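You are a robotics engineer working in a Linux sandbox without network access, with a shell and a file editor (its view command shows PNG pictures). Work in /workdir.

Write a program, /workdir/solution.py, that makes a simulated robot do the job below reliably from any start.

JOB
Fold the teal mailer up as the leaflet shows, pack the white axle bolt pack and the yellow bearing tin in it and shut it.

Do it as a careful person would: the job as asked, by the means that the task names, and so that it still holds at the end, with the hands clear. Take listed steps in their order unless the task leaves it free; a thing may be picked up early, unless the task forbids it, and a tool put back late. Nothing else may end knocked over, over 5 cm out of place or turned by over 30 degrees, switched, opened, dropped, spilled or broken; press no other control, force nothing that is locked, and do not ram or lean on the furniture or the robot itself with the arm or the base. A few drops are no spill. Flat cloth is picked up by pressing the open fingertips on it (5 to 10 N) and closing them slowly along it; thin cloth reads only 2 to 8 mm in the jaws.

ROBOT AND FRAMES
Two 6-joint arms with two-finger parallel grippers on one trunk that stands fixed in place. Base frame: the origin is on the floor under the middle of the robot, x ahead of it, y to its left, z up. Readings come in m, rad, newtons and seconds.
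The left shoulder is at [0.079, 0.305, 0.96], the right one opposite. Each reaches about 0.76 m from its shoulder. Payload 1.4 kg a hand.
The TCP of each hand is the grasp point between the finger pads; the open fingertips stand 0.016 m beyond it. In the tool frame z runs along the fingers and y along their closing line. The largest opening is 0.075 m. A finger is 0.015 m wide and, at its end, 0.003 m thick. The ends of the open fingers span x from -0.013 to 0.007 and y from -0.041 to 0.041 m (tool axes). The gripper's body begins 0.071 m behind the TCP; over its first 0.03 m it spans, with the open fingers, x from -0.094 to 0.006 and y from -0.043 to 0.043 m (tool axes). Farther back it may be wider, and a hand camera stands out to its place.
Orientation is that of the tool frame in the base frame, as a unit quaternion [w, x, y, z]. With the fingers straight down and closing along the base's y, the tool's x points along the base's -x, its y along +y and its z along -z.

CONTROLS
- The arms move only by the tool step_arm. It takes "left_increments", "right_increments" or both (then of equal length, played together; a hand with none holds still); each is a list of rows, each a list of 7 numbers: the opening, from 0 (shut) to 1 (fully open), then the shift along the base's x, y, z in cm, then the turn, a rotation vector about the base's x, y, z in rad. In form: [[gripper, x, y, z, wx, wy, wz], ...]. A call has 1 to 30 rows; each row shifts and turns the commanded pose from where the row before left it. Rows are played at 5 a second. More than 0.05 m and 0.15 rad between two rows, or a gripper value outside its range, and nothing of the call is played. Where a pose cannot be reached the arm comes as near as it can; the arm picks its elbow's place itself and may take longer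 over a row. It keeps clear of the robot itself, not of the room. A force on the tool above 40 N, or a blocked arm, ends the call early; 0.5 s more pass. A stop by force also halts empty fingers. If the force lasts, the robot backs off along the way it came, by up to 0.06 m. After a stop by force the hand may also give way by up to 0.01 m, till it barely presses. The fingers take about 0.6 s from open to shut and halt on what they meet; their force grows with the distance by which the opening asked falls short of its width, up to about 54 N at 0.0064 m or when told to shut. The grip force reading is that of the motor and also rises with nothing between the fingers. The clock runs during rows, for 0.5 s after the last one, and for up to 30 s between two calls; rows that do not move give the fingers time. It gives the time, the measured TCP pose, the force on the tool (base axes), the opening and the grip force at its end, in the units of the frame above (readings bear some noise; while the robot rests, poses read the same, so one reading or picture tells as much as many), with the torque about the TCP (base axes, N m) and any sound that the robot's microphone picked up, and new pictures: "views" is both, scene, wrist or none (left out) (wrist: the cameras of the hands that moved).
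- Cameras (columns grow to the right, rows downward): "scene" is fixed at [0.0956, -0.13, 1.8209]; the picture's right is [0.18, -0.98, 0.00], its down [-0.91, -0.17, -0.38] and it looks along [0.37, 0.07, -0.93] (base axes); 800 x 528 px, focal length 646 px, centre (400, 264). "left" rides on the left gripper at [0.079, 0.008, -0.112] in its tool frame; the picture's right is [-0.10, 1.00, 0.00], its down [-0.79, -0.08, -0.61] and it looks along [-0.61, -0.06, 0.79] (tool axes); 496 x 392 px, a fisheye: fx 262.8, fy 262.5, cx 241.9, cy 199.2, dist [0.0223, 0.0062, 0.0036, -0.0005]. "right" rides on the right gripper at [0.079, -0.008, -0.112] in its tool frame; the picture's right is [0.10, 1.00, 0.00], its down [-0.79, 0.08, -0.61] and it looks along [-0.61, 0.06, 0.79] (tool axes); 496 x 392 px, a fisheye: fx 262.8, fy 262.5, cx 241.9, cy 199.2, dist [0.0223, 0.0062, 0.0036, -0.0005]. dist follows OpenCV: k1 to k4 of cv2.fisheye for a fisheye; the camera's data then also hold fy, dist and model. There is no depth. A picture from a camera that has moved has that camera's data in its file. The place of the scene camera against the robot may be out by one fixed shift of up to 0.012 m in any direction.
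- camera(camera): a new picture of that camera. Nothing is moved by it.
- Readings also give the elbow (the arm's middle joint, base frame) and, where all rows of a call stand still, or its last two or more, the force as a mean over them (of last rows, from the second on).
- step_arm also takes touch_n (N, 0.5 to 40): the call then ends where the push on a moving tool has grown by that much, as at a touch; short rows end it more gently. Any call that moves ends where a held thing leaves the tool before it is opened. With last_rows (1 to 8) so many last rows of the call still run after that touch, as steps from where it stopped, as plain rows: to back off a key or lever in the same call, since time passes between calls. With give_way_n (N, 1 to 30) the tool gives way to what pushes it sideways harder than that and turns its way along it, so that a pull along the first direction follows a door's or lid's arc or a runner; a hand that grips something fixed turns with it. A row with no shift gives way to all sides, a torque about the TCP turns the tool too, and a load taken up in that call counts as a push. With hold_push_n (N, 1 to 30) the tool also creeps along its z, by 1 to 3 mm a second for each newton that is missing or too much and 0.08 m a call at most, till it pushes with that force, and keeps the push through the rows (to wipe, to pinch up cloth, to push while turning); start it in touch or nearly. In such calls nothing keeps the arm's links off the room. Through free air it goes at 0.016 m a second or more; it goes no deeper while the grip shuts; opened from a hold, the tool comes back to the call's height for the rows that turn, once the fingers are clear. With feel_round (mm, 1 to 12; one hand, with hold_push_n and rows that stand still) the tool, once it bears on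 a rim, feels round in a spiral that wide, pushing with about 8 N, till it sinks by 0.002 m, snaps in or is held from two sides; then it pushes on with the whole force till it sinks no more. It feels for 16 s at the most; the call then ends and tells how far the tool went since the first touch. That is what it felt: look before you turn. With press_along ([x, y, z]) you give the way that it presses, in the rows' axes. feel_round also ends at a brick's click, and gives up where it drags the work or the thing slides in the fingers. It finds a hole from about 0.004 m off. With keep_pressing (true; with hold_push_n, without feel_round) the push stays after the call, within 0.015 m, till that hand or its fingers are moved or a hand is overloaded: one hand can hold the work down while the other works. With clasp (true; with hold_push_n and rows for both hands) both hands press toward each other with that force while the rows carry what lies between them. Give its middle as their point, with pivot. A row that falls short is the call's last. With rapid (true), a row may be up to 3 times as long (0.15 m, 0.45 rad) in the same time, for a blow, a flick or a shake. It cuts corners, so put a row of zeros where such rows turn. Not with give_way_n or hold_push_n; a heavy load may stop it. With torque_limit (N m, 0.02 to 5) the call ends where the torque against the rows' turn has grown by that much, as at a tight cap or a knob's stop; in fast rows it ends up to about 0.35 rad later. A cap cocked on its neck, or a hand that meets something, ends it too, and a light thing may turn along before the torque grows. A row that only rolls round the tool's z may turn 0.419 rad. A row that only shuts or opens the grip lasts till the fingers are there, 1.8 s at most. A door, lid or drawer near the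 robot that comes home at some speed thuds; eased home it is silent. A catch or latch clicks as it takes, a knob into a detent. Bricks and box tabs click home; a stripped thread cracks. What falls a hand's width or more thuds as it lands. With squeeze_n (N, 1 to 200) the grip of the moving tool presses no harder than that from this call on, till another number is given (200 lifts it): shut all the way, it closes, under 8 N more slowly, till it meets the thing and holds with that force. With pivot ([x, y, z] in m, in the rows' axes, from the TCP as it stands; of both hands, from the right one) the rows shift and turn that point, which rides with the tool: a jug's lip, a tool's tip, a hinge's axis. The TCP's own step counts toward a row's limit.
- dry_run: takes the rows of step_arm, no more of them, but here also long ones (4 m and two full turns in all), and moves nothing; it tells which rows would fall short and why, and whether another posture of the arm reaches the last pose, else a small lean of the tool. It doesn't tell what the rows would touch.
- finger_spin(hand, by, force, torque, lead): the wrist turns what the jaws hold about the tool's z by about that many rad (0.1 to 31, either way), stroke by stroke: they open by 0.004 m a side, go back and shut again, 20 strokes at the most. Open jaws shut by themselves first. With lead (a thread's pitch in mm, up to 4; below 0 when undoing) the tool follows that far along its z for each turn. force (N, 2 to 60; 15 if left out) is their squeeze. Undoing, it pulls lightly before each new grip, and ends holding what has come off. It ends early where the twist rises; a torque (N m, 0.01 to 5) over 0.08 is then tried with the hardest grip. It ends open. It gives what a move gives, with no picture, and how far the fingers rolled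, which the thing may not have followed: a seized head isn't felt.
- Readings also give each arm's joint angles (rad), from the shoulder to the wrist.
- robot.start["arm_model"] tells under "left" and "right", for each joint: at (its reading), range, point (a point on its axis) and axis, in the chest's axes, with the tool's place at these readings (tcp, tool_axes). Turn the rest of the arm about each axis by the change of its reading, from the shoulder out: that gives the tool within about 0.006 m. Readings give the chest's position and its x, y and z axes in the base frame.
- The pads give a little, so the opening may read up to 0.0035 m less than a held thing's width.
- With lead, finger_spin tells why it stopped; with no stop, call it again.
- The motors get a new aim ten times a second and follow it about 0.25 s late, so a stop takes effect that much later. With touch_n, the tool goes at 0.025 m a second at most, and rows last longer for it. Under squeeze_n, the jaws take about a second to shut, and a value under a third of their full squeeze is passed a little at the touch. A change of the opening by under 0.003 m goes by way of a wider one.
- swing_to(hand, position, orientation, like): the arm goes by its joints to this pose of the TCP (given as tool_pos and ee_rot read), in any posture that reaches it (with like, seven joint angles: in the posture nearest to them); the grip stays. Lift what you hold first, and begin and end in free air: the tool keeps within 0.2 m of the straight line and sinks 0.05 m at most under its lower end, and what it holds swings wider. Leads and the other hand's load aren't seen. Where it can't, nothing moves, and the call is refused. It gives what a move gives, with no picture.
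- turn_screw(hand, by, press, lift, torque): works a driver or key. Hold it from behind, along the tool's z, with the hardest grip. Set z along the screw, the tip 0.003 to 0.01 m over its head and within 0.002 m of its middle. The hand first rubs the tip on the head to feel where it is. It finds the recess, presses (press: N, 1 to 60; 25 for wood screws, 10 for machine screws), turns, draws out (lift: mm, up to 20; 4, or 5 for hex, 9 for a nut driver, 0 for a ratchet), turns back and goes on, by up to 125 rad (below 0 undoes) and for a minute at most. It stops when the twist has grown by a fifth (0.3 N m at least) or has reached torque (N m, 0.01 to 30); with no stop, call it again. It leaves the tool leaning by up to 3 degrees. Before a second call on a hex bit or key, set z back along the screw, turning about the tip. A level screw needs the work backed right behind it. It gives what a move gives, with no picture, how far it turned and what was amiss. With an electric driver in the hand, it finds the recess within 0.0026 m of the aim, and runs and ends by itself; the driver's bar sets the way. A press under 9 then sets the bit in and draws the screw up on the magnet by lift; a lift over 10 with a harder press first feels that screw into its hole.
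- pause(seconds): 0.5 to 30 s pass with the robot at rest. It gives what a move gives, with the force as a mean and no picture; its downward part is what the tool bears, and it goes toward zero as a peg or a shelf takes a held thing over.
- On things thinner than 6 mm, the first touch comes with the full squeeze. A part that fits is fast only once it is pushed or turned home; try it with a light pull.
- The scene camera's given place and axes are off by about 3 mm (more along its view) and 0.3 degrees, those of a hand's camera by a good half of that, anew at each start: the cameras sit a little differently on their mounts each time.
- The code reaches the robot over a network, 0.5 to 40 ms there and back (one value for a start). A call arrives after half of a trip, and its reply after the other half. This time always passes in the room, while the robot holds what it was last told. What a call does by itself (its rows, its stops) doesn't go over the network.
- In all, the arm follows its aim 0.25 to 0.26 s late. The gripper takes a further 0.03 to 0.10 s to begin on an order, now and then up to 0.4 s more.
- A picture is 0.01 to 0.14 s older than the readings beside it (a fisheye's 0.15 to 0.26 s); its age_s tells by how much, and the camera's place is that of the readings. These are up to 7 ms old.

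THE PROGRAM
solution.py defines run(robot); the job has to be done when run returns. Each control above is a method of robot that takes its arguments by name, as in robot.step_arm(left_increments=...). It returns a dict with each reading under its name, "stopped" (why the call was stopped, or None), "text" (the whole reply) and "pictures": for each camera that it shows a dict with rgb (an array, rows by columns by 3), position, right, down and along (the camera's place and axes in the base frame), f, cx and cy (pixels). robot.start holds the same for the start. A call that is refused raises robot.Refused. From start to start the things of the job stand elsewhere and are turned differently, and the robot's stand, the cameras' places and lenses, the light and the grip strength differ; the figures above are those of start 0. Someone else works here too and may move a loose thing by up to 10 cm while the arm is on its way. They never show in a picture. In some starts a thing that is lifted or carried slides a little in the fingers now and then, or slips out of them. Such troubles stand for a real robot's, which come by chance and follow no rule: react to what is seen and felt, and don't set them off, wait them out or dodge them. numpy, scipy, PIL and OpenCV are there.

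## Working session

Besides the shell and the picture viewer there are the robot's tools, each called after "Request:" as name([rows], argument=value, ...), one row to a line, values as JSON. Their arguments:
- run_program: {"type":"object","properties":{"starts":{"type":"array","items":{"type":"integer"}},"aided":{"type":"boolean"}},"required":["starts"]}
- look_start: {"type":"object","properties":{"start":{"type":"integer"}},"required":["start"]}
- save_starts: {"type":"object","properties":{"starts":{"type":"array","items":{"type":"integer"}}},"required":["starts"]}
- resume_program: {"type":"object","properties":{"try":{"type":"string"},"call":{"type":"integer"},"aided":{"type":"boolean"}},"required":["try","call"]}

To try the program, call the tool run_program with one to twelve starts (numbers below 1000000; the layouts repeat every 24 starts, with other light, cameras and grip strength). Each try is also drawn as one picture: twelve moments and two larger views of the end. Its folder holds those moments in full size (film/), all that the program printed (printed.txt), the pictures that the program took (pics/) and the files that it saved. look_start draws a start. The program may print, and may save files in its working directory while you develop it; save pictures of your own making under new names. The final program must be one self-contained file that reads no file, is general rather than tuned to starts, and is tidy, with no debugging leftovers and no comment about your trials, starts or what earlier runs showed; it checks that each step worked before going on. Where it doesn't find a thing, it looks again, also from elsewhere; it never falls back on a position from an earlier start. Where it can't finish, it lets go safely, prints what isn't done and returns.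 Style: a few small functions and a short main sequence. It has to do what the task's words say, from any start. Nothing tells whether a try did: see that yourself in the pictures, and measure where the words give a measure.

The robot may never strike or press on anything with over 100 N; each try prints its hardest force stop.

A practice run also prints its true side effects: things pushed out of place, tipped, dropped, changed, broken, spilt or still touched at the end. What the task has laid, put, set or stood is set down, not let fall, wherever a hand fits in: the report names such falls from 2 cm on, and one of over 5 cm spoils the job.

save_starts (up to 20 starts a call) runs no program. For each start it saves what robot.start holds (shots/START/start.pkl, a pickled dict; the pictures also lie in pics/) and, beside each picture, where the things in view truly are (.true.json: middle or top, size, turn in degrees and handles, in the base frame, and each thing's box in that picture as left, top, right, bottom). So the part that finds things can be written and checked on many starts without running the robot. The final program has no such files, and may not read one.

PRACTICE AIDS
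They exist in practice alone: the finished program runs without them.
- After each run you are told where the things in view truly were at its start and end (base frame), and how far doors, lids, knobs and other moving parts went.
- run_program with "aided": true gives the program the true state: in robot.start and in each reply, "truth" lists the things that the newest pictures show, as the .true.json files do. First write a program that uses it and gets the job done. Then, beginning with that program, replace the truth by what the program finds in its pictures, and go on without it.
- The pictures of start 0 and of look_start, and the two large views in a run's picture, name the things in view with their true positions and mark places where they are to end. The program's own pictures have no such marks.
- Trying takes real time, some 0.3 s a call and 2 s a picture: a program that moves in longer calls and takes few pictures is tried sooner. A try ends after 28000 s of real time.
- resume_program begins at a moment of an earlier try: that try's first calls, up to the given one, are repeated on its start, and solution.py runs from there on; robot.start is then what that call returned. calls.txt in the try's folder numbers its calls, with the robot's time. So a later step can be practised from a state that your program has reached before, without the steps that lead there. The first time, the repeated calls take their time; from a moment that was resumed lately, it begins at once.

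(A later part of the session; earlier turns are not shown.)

```bash
cd /workdir; ls; ls src dev; wc -l src/*.py dev/*.py
```

```text
dev
pics
runs
shots
solution.py
src
start0
dev:
all.py
base0.py
cam0.py
check.py
e1.py
e10.py
e11.py
e2.py
e3.py
e4.py
e5.py
e6.py
e7.py
e8.py
e9.py
fake.py
kin0.py
lab.py
mont.py
p1.py
rect.py
t.py
x.sh

src:
10_geometry.py
20_arms.py
30_vision.py
40_cell.py
50_touch.py
60_fold.py
  128 src/10_geometry.py
  173 src/20_arms.py
  211 src/30_vision.py
   96 src/40_cell.py
   43 src/50_touch.py
   97 src/60_fold.py
    2 dev/all.py
   64 dev/base0.py
    5 dev/cam0.py
  101 dev/check.py
   16 dev/e1.py
   20 dev/e10.py
    5 dev/e11.py
   10 dev/e2.py
   15 dev/e3.py
   18 dev/e4.py
   13 dev/e5.py
   21 dev/e6.py
   13 dev/e7.py
   13 dev/e8.py
   15 dev/e9.py
   62 dev/fake.py
   19 dev/kin0.py
   66 dev/lab.py
   12 dev/mont.py
   11 dev/p1.py
   32 dev/rect.py
    3 dev/t.py
 1284 total
```

```bash
cd /workdir; cat src/10_geometry.py src/20_arms.py
```

```text
import re
from typing import NamedTuple

import cv2
import numpy as np
from scipy.linalg import block_diag
from scipy.spatial.transform import Rotation

# Lengths are in mm and angles in degrees; only the Arms class speaks the robot's units.
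# The box frame sits on the table under the middle of the mailer's floor:
# u runs to the right side wall, v to the lid, w up.
U, V, W = np.eye(3)
HANDS = ("left", "right")
SIDE = {"left": -1, "right": 1}
TABLE = 740.0
CARD = 3.0
JAW = 75.0
TIP = 16.0


# ---------------------------------------------------------------- geometry

def unit(v):
    v = np.asarray(v, float)
    return v / np.linalg.norm(v)


def sin(a):
    return np.sin(np.radians(a))


def cos(a):
    return np.cos(np.radians(a))


def wrap(a, period=360):
    return (a + period / 2) % period - period / 2


def pose(R=np.eye(3), p=(0, 0, 0)):
    T = np.eye(4)
    T[:3, :3], T[:3, 3] = R, p
    return T


def turn(axis, angle, about=(0, 0, 0)):
    """The rotation by angle round the line through about."""
    x, y, z = unit(axis)
    K = np.array([[0, -z, y], [z, 0, -x], [-y, x, 0]])
    R = np.eye(3) + sin(angle) * K + (1 - cos(angle)) * K @ K
    return pose(R, about - R @ about)


def shift(*p):
    return pose(p=np.ravel(p))


def inverse(T):
    return pose(T[:3, :3].T, -T[:3, :3].T @ T[:3, 3])


def apply(T, points):
    return np.asarray(points, float) @ T[:3, :3].T + T[:3, 3]


def on_table(x, y, yaw):
    return shift(x, y, TABLE) @ turn(W, yaw)


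def yaw_of(T):
    return np.degrees(np.arctan2(T[1, 0], T[0, 0]))


def rotvec(R):
    return Rotation.from_matrix(R[:3, :3]).as_rotvec()


def nudged(T, twist):
    """T shifted by twist[:3] and turned in place by the rotation vector twist[3:]."""
    return pose(Rotation.from_rotvec(twist[3:], degrees=True).as_matrix() @ T[:3, :3], T[:3, 3] + twist[:3])


def difference(A, B):
    """The twist that takes B to A."""
    return np.r_[A[:3, 3] - B[:3, 3], np.degrees(rotvec(A @ inverse(B)))]


# ---------------------------------------------------------------- the mailer

def mirrored(half):
    return half + [(-u, v) for u, v in half[::-1]]


def build_panels():
    """name: (parent, a point of the crease, the way outward, outline), all as the blank lies flat."""
    panels = {
        "floor": (None, (0, 0), (0, 1), mirrored([(98, -61.5), (98, 61.5)])),
        "front": ("floor", (0, -61.5), (0, -1),
                  mirrored([(0.1, -110), (7.5, -113), (11, -120.5), (95, -120.5), (95, -61.5)])),
        "back": ("floor", (0, 61.5), (0, 1), mirrored([(95, 61.5), (95, 120.5)])),
        "lid": ("back", (0, 120.5), (0, 1), mirrored([(88.5, 120.5), (88.5, 240)])),
        "tuck": ("lid", (0, 240), (0, 1),
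                 mirrored([(82.5, 240), (82.5, 273), (80, 282.5), (72.5, 290), (63, 292.5)])),
    }
    ear = [(95, 64.5), (152, 64.5), (152, 102), (129, 116), (95, 118.5)]
    wing = [(87, 122.5), (99, 127), (112, 138), (126, 154), (137.5, 175), (137.5, 217), (87, 234)]
    for side, s in SIDE.items():
        for name, parent, u0, outline in (
                ("front ear", "front", 95, [(u, -v) for u, v in ear]),
                ("back ear", "back", 95, ear),
                ("wing", "lid", 87, wing),
                ("outer", "floor", 98, [(98, -61.5), (157.3, -61.5), (157.3, 61.5), (98, 61.5)]),
                ("top", side + " outer", 157.3, [(157.3, -58.5), (164, -58.5), (164, 58.5), (157.3, 58.5)]),
                ("inner", side + " top", 164, [(164, -58), (221.5, -55), (221.5, 55), (164, 58)])):
            panels[f"{side} {name}"] = (parent, (s * u0, 0), (s, 0), [(s * u, v) for u, v in outline])
    return panels


PANELS = build_panels()


def panel_poses(folds):
    """For each panel the map from the flat blank (w = 0 in the middle of the card) to the box frame."""
    poses = {"floor": shift(0, 0, CARD / 2)}
    for name, (parent, crease, out, _) in PANELS.items():
        if parent:
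            poses[name] = poses[parent] @ turn((out[1], -out[0], 0), folds.get(name, 0), np.array([*crease, 0.]))
    return poses


# ---------------------------------------------------------------- the arms

JOINT_LOW = np.array([-2.58, -1.53, .035, -1.535, .035, -2.059])
JOINT_HIGH = np.array([3.01, 2.059, 3.05, 1.535, 3.106, 2.059])
JOINT_STIFFNESS = (80, 80, 70, 13, 12, 12)


def joints(hand, T):
    """The joint angles (rad) for a tool pose and the places of elbow and wrist, or None."""
    s, x, z = -SIDE[hand], T[:3, 0], T[:3, 2]
    upper, fore = 264.0, 252.2
    wrist, base = T[:3, 3] - 166 * z - 44.5 * x, np.array([60, 300 * s, 960.])
    swing = np.arctan2(wrist[1] - base[1], wrist[0] - base[0])
    out = np.array([np.cos(swing), np.sin(swing), 0])
    across = np.array([-out[1], out[0], 0])
    link = unit(z - across * (z @ across))
    knuckle, shoulder = wrist - 74 * link, base + 20 * out
    reach, rise = (knuckle - shoulder) @ out, (knuckle - shoulder)[2]
    span = np.hypot(reach, rise)
    if span >= upper + fore:
        return None
    up = np.arctan2(rise, reach) + np.arccos(np.clip((upper ** 2 + span ** 2 - fore ** 2) / (2 * upper * span), -1, 1))
    elbow = shoulder + upper * (np.cos(up) * out + np.sin(up) * W)
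    down = np.arctan2((knuckle - elbow)[2], (knuckle - elbow) @ out)
    x0 = np.cross(across, link)
    q = [-s * swing, np.pi / 2 - up, up - down + .2405,
         wrap(down - np.arctan2(link[2], link @ out), 2 * np.pi) - .2405,
         np.pi / 2 + s * np.arcsin(np.clip(z @ across, -1, 1)),
         -s * np.arctan2(x @ np.cross(z, x0), x @ x0)]
    return np.array(q), (elbow, knuckle, wrist)


def joint_room(hand, T):
    """How far (rad) the arm stays from its nearest joint limit at a tool pose."""
    found = joints(hand, T)
    return -9 if found is None else min((found[0] - JOINT_LOW).min(), (JOINT_HIGH - found[0]).min())


def joint_axes(hand, T):
    """Each joint's axis as (direction, point), from the shoulder to the wrist."""
    found = joints(hand, T)
    if found is None:
        return [(W, T[:3, 3])] * 6
    elbow, knuckle, wrist = found[1]
    base = np.array([60, -300 * SIDE[hand], 960.])
    across = unit(np.cross(W, wrist - base))
    return [(W, base), (across, base), (across, elbow), (across, knuckle),
            (unit(np.cross(across, wrist - knuckle)), wrist), (T[:3, 2], wrist)]


def straining(hand, T, force, point):
    """What to command so that the soft arm stands at T and exerts force (N) at point."""
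    twist = np.zeros(6)
    for (axis, origin), stiffness in zip(joint_axes(hand, T), JOINT_STIFFNESS):
        angle = np.cross(point - origin, force) @ axis / 1000 / stiffness
        twist += angle * np.r_[np.cross(axis, T[:3, 3] - origin), np.degrees(axis)]
    return nudged(T, twist)


def attitude(toward, lean, camera):
    """Fingers down, the hand leaning by lean to the azimuth toward, its camera to the azimuth camera."""
    upright = pose(np.array([[cos(camera), sin(camera), 0], [sin(camera), -cos(camera), 0], [0, 0, -1]]))
    return turn((-sin(toward), cos(toward), 0), lean) @ upright


def tip_at(point, A, offset=0.0):
    """The tool pose with attitude A whose fingertip, offset along the closing line, is at point."""
    return shift(point) @ A @ shift(0, -offset, -TIP)


class Stop(NamedTuple):
    """A waypoint: the tool's pose, the opening, and the force (N) to exert at a point of the tool."""
    pose: np.ndarray
    opening: float = 0
    force: tuple = (0, 0, 0)
    point: tuple = (0, 0, TIP)

    def moved(self, T):
        return self._replace(pose=T @ self.pose, force=T[:3, :3] @ self.force)

    def plus(self, *force):
        return self._replace(force=np.add(self.force, force))

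    def eased(self):
        return self._replace(force=(0, 0, 0))

    def raised(self, height):
        return self._replace(pose=shift(0, 0, height) @ self.pose, force=(0, 0, 0))

    def mirrored(self):
        flip_u, flip_y = np.diag([-1, 1, 1, 1]), np.diag([1, -1, 1, 1])
        return Stop(flip_u @ self.pose @ flip_y, self.opening, flip_u[:3, :3] @ self.force, flip_y[:3, :3] @ self.point)


def at(point, A, opening=0, finger=0, force=(0, 0, 0)):
    """The waypoint with a fingertip at point: finger is 1 or -1 along the closing line, or 0 for the middle."""
    offset = finger * opening / 2
    return Stop(tip_at(point, A, offset), opening, force, (0, offset, TIP))


def between(A, B, t):
    R = Rotation.from_rotvec(t * rotvec(B @ inverse(A))).as_matrix() @ A[:3, :3]
    return pose(R, A[:3, 3] + t * (B[:3, 3] - A[:3, 3]))


class Arms:
    """Moves the hands along lists of (pose, opening) and keeps track of what was commanded."""

    def __init__(self, robot):
        self.robot, self.reply, self.resting = robot, robot.start, True
        self.aim = {h: self.tool(h) for h in HANDS}
        self.opening = {h: min(JAW, self.width(h)) for h in HANDS}

    def tool(self, hand):
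        w, x, y, z = self.reply[hand + "_ee_rot"]
        return pose(Rotation.from_quat([x, y, z, w]).as_matrix(), 1000 * np.array(self.reply[hand + "_tool_pos"]))

    def width(self, hand):
        return 1000 * self.reply[hand + "_width"]

    def push(self, hand):
        """The force (N) that the fingertips exert, from how far the joints have given way."""
        T = self.tool(hand)
        aimed, reached = joints(hand, self.aim[hand]), joints(hand, T)
        if aimed is None or reached is None:
            return np.zeros(3)
        tip = apply(T, (0, 0, TIP))
        levers = np.array([np.cross(axis, tip - origin) / 1000 for axis, origin in joint_axes(hand, T)])
        signs = SIDE[hand] ** np.array([1, 0, 0, 0, 1, 1])
        return np.linalg.lstsq(levers, JOINT_STIFFNESS * (aimed[0] - reached[0]) * signs, rcond=None)[0]

    def rows(self, ways, step):
        """Cuts the ways into rows; the hands pass their waypoints together."""
        rows = {h: [] for h in ways}
        at = {h: (self.aim[h], self.opening[h]) for h in ways}
        for i in range(max(map(len, ways.values()))):
            legs = {}
            for h, way in ways.items():
                T, opening = way[i] if i < len(way) else at[h]
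                T, opening = at[h][0] if T is None else T, at[h][1] if opening is None else opening
                legs[h] = np.r_[T[:3, 3] - at[h][0][:3, 3], rotvec(T @ inverse(at[h][0]))]
                at[h] = T, opening
            n = max(1, *(int(np.ceil(max(np.linalg.norm(d[:3]) / step, np.linalg.norm(d[3:]) / min(.14, step / 150))))
                         for d in legs.values()))
            for h, d in legs.items():
                rows[h] += [[at[h][1] / JAW, *map(float, d[:3] / n / 10), *map(float, d[3:] / n)]] * n
        return rows

    def move(self, ways, step=35, **options):
        """Plays the ways, step mm a row; tells whether they were played to the end."""
        rows, self.resting = self.rows(ways, step), False
        for i in range(0, max(map(len, rows.values())), 30):
            part = {h: r[i:i + 30] for h, r in rows.items()}
            self.reply = self.robot.step_arm(**{h + "_increments": r for h, r in part.items()}, **options)
            short = re.search(r"out of reach[^\n]*?row (\d+)", self.reply["text"])
            for h, r in part.items():
                for row in r[:int(short.group(1))] if short else r:
                    R = Rotation.from_rotvec(row[4:]).as_matrix() @ self.aim[h][:3, :3]
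                    self.aim[h], self.opening[h] = pose(R, self.aim[h][:3, 3] + 10 * np.array(row[1:4])), row[0] * JAW
                if self.reply["stopped"] or f"{h} hand out of reach" in self.reply["text"]:
                    self.aim[h] = self.tool(h)
            if short or self.reply["stopped"]:
                return False
        return True

    def wait(self, seconds):
        self.reply, self.resting = self.robot.pause(seconds=seconds), True

    def settle(self):
        if not self.resting:
            self.wait(.6)
```

```bash
cd /workdir; cat src/30_vision.py src/40_cell.py src/50_touch.py
```

```text
# ---------------------------------------------------------------- pictures

class View:
    """One picture with its camera."""

    def __init__(self, picture):
        self.camera = pose(np.c_[picture["right"], picture["down"], picture["along"]],
                           1000 * np.array(picture["position"]))
        self.focal = np.array([picture["f"], picture.get("fy", picture["f"])])
        self.centre = np.array([picture["cx"], picture["cy"]]) - .5
        self.lens = picture.get("dist")
        self.rgb = cv2.GaussianBlur(picture["rgb"].astype(np.float32), (0, 0), .7)
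        r, g, b = np.moveaxis(self.rgb, 2, 0)
        self.teal = (g - r) / (g + r + 12)
        self.light = np.log(g + b + 12)
        self.hidden = np.zeros(g.shape, np.uint8)

    def bend(self, angle):
        k, t = self.lens, angle ** 2
        return angle * (1 + t * (k[0] + t * (k[1] + t * (k[2] + t * k[3]))))

    def pixels(self, points):
        q = apply(inverse(self.camera), points)
        if self.lens is None:
            return self.centre + self.focal * q[..., :2] / np.maximum(q[..., 2:], 1)
        radius = np.linalg.norm(q[..., :2], axis=-1, keepdims=True) + 1e-9
        return self.centre + self.focal * q[..., :2] / radius * self.bend(np.arctan2(radius, q[..., 2:]))

    def rays(self, pixels):
        q = (np.asarray(pixels, float) - self.centre) / self.focal
        ahead = np.ones_like(q[..., :1])
        if self.lens is not None:
            angle = radius = np.linalg.norm(q, axis=-1, keepdims=True) + 1e-9
            for _ in range(5):
                angle = angle * radius / self.bend(angle)
            q, ahead = q / radius * np.sin(angle), np.cos(angle)
        return np.concatenate([q, ahead], -1) @ self.camera[:3, :3].T

    def sample(self, image, pixels, outside=0):
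        at = np.asarray(pixels, np.float32).reshape(len(pixels), -1, 2)
        how = cv2.INTER_NEAREST if image.dtype == np.uint8 else cv2.INTER_LINEAR
        found = cv2.remap(image, at, None, how, borderMode=cv2.BORDER_CONSTANT, borderValue=outside)
        return found.reshape(np.shape(pixels)[:-1] + image.shape[2:])

    def hide(self, points):
        """Marks what lies behind the convex hull of the points as unknown."""
        points = points[apply(inverse(self.camera), points)[:, 2] > 5]
        if len(points) > 2:
            cv2.fillConvexPoly(self.hidden, cv2.convexHull(np.int32(self.pixels(points).clip(-3000, 3000))), 1)


def block(x, y, z):
    return np.array([(a, b, c) for a in np.linspace(*x, 3) for b in np.linspace(*y, 3) for c in np.linspace(*z, 3)])


def hide_hand(view, hand, T, width, own):
    """Hides the hand and its arm in the view; own tells that the camera rides on this hand."""
    m = 1.5 if own else 8
    for s in (-1, 1):
        levels = [block((back - m, 6 + m), (s * (width / 2 - m), s * (width / 2 + thick + m)), (z + m, z + m))
                  for z, back, thick in ((16, -3, 1), (9, -11, 4), (-24, -38, 14), (-66, -97, 27))]
        for lower, upper in zip(levels, levels[1:]):
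            view.hide(apply(T, np.vstack([lower, upper])))
    for y in range(-45, 45, 15):
        view.hide(apply(T, block((-100 - m, 6 + m), (y - m, y + 15 + m), (-100, -66 + m))))
    found = None if own else joints(hand, T)
    if found:
        elbow, knuckle, wrist = found[1]
        ball = block((-38, 38), (-38, 38), (-38, 38))
        view.hide(apply(T, block((-20, 105), (-25, 25), (-140, -95))))
        chain = [np.array([80, -300 * SIDE[hand], 960]), elbow, knuckle, wrist, apply(T, [-44, 0, -100])]
        for a, b in zip(chain, chain[1:]):
            view.hide(np.vstack([a + ball, (a + b) / 2 + ball, b + ball]))


# ---------------------------------------------------------------- the mailer in pictures

NAMES = list(PANELS)


def build_outline(spacing=4.0):
    """Points along all panel borders: place, way along, way out, panel; and a map of the flat blank."""
    place, along, out, owner = [], [], [], []
    flat = np.full((1000, 1000), -1, np.int8)
    for k, (_, _, _, outline) in enumerate(PANELS.values()):
        corners = np.array(outline, float)
        cv2.fillPoly(flat, [np.int32(8 * (2 * corners + (500, 300)))], k, shift=3)
        hand = np.sign(cv2.contourArea(np.float32(corners), True))
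        for a, b in zip(corners, np.roll(corners, -1, 0)):
            n = int(np.linalg.norm(b - a) / spacing)
            for t in (np.arange(n) + .5) / max(n, 1):
                d = unit(b - a)
                place.append([*(a + t * (b - a)), 0])
                along.append([*d, 0])
                out.append([hand * d[1], -hand * d[0], 0])
                owner.append(k)
    return np.array(place), np.array(along), np.array(out), np.array(owner), flat


EDGE_PLACE, EDGE_ALONG, EDGE_OUT, EDGE_OWNER, FLAT = build_outline()
CARRIES = np.eye(len(NAMES), dtype=bool)
for child, name in enumerate(NAMES[1:], 1):
    CARRIES[:, child] |= CARRIES[:, NAMES.index(PANELS[name][0])]


def panel_at(places):
    """The panel at each place of the flat blank, or -1."""
    cell = np.rint((2 * places[:, :2] + (500, 300)).clip(0, 999)).astype(int)
    return FLAT[cell[:, 1], cell[:, 0]]


def placed_panels(view, box, folds):
    """The pose of each panel's face that is turned to the camera, and which face it is (1: inner)."""
    poses = [box @ T for T in panel_poses(folds).values()]
    faces = np.array([np.sign((view.camera[:3, 3] - T[:3, 3]) @ T[:3, 2]) for T in poses])
    return np.array([T @ shift(0, 0, f * CARD / 2) for T, f in zip(poses, faces)]), faces


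def cast(view, poses, pixels):
    """The panel that each pixel shows, or -1."""
    rays = view.rays(pixels)
    seen, depth = np.full(len(rays), -1), np.full(len(rays), np.inf)
    for k, T in enumerate(poses):
        eye, way = apply(inverse(T), view.camera[:3, 3]), rays @ T[:3, :3]
        t = -eye[2] / np.where(way[:, 2] == 0, 1e-9, way[:, 2])
        hit = (t > 0) & (t < depth) & (panel_at(eye + t[:, None] * way) == k)
        seen[hit], depth[hit] = k, t[hit]
    return seen


def visible_edges(view, box, folds):
    """The border points in sight: place, pixel, pixel normal, panel, and the panel beyond (-1: none)."""
    poses, faces = placed_panels(view, box, folds)
    R = poses[EDGE_OWNER, :3, :3]
    place = np.einsum("nij,nj->ni", R, EDGE_PLACE) + poses[EDGE_OWNER, :3, 3]
    pixel = view.pixels(place)
    along, out = (view.pixels(place + np.einsum("nij,nj->ni", R, way)) - pixel for way in (EDGE_ALONG, EDGE_OUT))
    normal = along[:, ::-1] * (1, -1) / (np.linalg.norm(along, axis=1, keepdims=True) + 1e-9)
    normal *= np.sign((normal * out).sum(1, keepdims=True))
    keep = view.sample(view.hidden, pixel, 1) == 0
    place, pixel, normal, owner = place[keep], pixel[keep], normal[keep], EDGE_OWNER[keep]
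    if not keep.any():
        return place, pixel, normal, owner, owner
    inner, beyond, farther = cast(view, poses, np.vstack([pixel + d * normal for d in (-1.5, 2, 6)])).reshape(3, -1)
    beyond = np.where(beyond < 0, farther, beyond)
    facing = poses[:, :3, 2] * faces[:, None]
    alike = (beyond >= 0) & (faces[owner] == faces[beyond]) & ((facing[owner] * facing[beyond]).sum(1) > cos(25))
    keep = (inner == owner) & ~alike
    return place[keep], pixel[keep], normal[keep], owner[keep], beyond[keep]


def edge_strengths(view, pixel, normal, beyond, reach):
    """How much each step along the normals, up to reach pixels, looks like the border: 0 to 1."""
    line = pixel[:, None] + np.arange(-reach - 3, reach + 4)[:, None] * normal[:, None]
    teal, light = view.sample(view.teal, line), view.sample(view.light, line)
    covered = view.sample(view.hidden, line, 1) > 0
    inside, outside = teal[:, :-6], teal[:, 6:]
    rim = (teal[:, 2:-4] - teal[:, 4:-2]) / .12 * (outside < .09)
    step = abs(light[:, 2:-4] - light[:, 4:-2] + light[:, 1:-5] - light[:, 5:-1]) / .4 * (outside > .09)
    strength = np.where(beyond[:, None] < 0, rim, step) * (inside > .12) * ~(covered[:, :-6] | covered[:, 6:])
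    return strength.clip(0, None)


def find_edges(view, pixel, normal, beyond, reach):
    """How far along its normal each border point truly lies, and the trust in it."""
    strength = edge_strengths(view, pixel, normal, beyond, reach)
    steps = np.arange(-reach, reach + 1)
    peak = (strength >= np.roll(strength, 1, 1)) & (strength >= np.roll(strength, -1, 1))
    best = (np.minimum(strength, 1) * peak * (1 - .5 * abs(steps) / reach) + .01 * strength).argmax(1)
    a, b, c = (strength[np.arange(len(best)), (best + d).clip(0, 2 * reach)] for d in (-1, 0, 1))
    offset = steps[best] + ((c - a) / (2 * np.maximum(2 * b - a - c, 1e-6))).clip(-.5, .5)
    return offset, np.where(b > .25, np.minimum(b, 1), 0) * np.where(beyond < 0, 1, .5)


def fit_mailer(view, box, folds, spread, loose, reaches=(30, 20, 14, 9, 6, 4, 3, 3)):
    """Draws the model onto the picture's edges.

    spread is the covariance of the box's shift and turn, loose tells how far each crease may be off.
    Gives the box, the folds, the share of outline points that fit, and what the picture tells of the box.
    """
    folds, creases = dict(folds), [NAMES.index(n) for n in loose]
    prior = block_diag(np.linalg.inv(spread), *[d ** -2. for d in loose.values()])
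    moved = np.zeros(len(prior))
    for reach in reaches:
        place, pixel, normal, owner, beyond = visible_edges(view, box, folds)
        if len(place) < 12:
            return box, folds, 0.0, np.zeros((6, 6))
        offset, trust = find_edges(view, pixel, normal, beyond, reach)
        trust = trust * np.where(beyond < 0, 1, min(1, (6 / reach) ** 2))
        pull = np.stack([((view.pixels(place + e) - pixel) * normal).sum(1) for e in np.eye(3)], 1)
        columns = [pull, np.radians(np.cross(place - box[:3, 3], pull))]
        poses = panel_poses(folds)
        for k in creases:
            _, crease, out, _ = PANELS[NAMES[k]]
            T = box @ poses[NAMES[k]]
            swing = np.cross(T[:3, :3] @ (out[1], -out[0], 0), place - apply(T, [*crease, 0]))
            columns.append(np.radians((swing * pull).sum(1) * CARRIES[k, owner])[:, None])
        J, change = np.hstack(columns), np.zeros(len(prior))
        for scale in np.geomspace(reach, max(reach / 5, .8), 6):
            weight = trust / (1 + ((offset - J @ change) / scale) ** 2) ** 2 / (3 * scale) ** 2
            known = (J.T * weight) @ J + prior
            change = np.linalg.solve(known, (J.T * weight) @ offset - prior @ moved)
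        moved += change
        box = nudged(box, change[:6])
        for k, d in zip(creases, change[6:]):
            folds[NAMES[k]] = folds.get(NAMES[k], 0) + d
    fits = (trust > 0) & (abs(offset - J @ change) < 1.6)
    share = fits[beyond < 0].sum() / ((beyond < 0).sum() + 10)
    return box, folds, share, np.linalg.inv(np.linalg.inv(known)[:6, :6]) - prior[:6, :6]


# ---------------------------------------------------------------- what is known of hands and mailer

# One Kalman filter holds each arm's errors (joint zeros, foot, camera seat) and the mailer's x, y and yaw.
ARM_SPREAD = [.6, .6, .8, 3.5, 2.5, 4.5, 12, 12, 8, 2, 2, 2]
PART = {"left": slice(0, 12), "right": slice(12, 24)}
PICTURE_NOISE = np.diag([1, 1, 1, .3, .3, .3]) ** 2


class Cell:
    """The robot and the mailer: moves in true poses and learns from every hand picture."""

    def __init__(self, arms):
        self.arms, self.folds = arms, {}
        self.state = np.zeros(27)
        self.spread = np.diag(np.array(2 * ARM_SPREAD + [20, 20, 3], float) ** 2)
        for hand in HANDS:
            T = tip_at((400, -200 * SIDE[hand], 850), attitude(0, 0, 180))
            self.learn(self.effect(hand, T, T[:3, 3])[:3], np.zeros(3), np.eye(3) / 5 ** 2)

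    @property
    def box(self):
        return on_table(*self.state[24:])

    def effect(self, hand, T, about):
        """How the arm's errors shift and turn the hand's camera round a point."""
        H = np.zeros((6, 27))
        turns = [np.r_[np.radians(np.cross(axis, about - point)), axis] for axis, point in joint_axes(hand, T)]
        H[:, PART[hand]] = np.c_[np.transpose(turns), np.eye(6, 3), np.r_[T[:3, :3], np.zeros((3, 3))]]
        return H

    def learn(self, H, miss, known):
        gain = self.spread @ H.T @ np.linalg.solve(known @ H @ self.spread @ H.T + np.eye(len(H)), known)
        self.state = self.state + gain @ miss
        self.spread = self.spread - gain @ H @ self.spread

    def truly(self, hand, T):
        """Where the tool is when it reads T."""
        errors = self.state[PART[hand]]
        for (axis, point), angle in list(zip(joint_axes(hand, T), errors))[::-1]:
            T = turn(axis, angle, point) @ T
        return shift(errors[6:9]) @ T

    def reading_for(self, hand, wanted):
        T = wanted
        for _ in range(3):
            T = nudged(T, difference(wanted, self.truly(hand, T)))
        return T

    def tool(self, hand):
        return self.truly(hand, self.arms.tool(hand))

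    def command(self, hand, stop):
        T = self.reading_for(hand, stop.pose)
        return straining(hand, T, stop.force, apply(T, stop.point)), stop.opening

    def go(self, ways, step=35, frame=None, **options):
        """Moves the hands along lists of waypoints, which are given in the box frame."""
        frame = self.box if frame is None else frame
        return self.arms.move({h: [self.command(h, stop.moved(frame)) for stop in way] for h, way in ways.items()},
                              step, **options)

    def grip(self, hand, opening, **options):
        self.arms.move({hand: [(None, opening)]}, **options)

    def view(self, camera):
        self.arms.settle()
        view = View(self.arms.robot.camera(camera=camera)["pictures"][camera])
        if camera in HANDS:
            read = self.arms.tool(camera)
            view.camera = self.tool(camera) @ shift(self.state[PART[camera]][9:]) @ inverse(read) @ view.camera
        for hand in HANDS:
            hide_hand(view, hand, self.tool(hand), self.arms.width(hand), hand == camera)
        return view

    def disturbed(self, distance, angle):
        self.spread[24:, 24:] += np.diag([distance, distance, angle]) ** 2

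    def look(self, hand, loose={}):
        """Fits the mailer in the hand's picture; gives the share of its outline that fits."""
        view, box = self.view(hand), self.box
        H = -self.effect(hand, self.arms.tool(hand), box[:3, 3])
        H[(0, 1, 5), (24, 25, 26)] = 1
        expected = H @ self.spread @ H.T + 6 * PICTURE_NOISE
        seen, folds, share, known = fit_mailer(view, box, self.folds, expected, loose)
        self.note(view, seen, folds, share)
        if share > .5:
            whole = difference(seen, box)
            miss = whole + np.linalg.solve(known + 1e-6 * np.eye(6), np.linalg.solve(expected, whole))
            self.learn(H, miss, np.linalg.solve(known @ PICTURE_NOISE + np.eye(6), known))
            self.folds = folds
        return share

    def note(self, view, seen, folds, share):
        pass


# ---------------------------------------------------------------- fingers on card

def finger_corners(opening, finger):
    """Points along the edges of one finger, or of both for finger 0, in the tool frame."""
    up = np.arange(0, 61, 2.)
    back, thick = (np.interp(up, (0, 10, 20, 40, 60), t) for t in ((-4, -13, -22, -38, -58), (3, 5, 7, 11, 17)))
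    sides = [s * (opening / 2 + thick) for s in (-1, 1)] if finger == 0 else \
        [finger * (opening / 2 + t) for t in (0 * thick, thick)]
    return np.vstack([np.c_[x, y, TIP - up] for x in (back, 0 * up + 6) for y in sides])


def pushing(panel, folds, place, A, opening=0, finger=0, newtons=0, gap=0):
    """The waypoint at which a finger rests against a panel's outer face, its tip at that place of the blank."""
    T, tip = panel_poses(folds)[panel], np.array([0, finger * opening / 2, TIP])
    corners = finger_corners(opening, finger)
    local = apply(A, corners - tip) @ T[:3, :3] + (*place, 0)
    height = np.where(panel_at(local) >= 0, local[:, 2], -99)
    point = apply(T, (*place, -CARD / 2 - gap - height.max()))
    return Stop(shift(point - apply(A, tip)) @ A, opening, newtons * T[:3, 2], corners[height.argmax()])


def scooping(panel, folds, place, A, opening, finger, depth, newtons):
    """The waypoint at which a panel's edge lies on the pad, depth from the fingertip."""
    T = panel_poses(folds)[panel]
    contact, normal = np.array([0, finger * opening / 2, TIP - depth]), -finger * A[:3, 1]
    force = normal * newtons / max(normal @ T[:3, 2], .6)
    return Stop(shift(apply(T, (*place, -CARD / 2)) - apply(A, contact)) @ A, opening, force, contact)


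def holding(place, A, opening=0, newtons=20):
    """The waypoint at which the fingertips press the card onto the table."""
    lowest = apply(A, finger_corners(opening, 0) - (0, 0, TIP))[:, 2].min()
    return at((*place, CARD - lowest), A, opening, 0, (0, 0, -newtons))


def press_down(cell, hand, hold):
    cell.go({hand: [hold.raised(8), hold.raised(-2), hold]}, step=20)


def lift_off(cell, hand, hold, height=90):
    cell.go({hand: [hold.raised(-2), hold.raised(height)]}, step=20)
```

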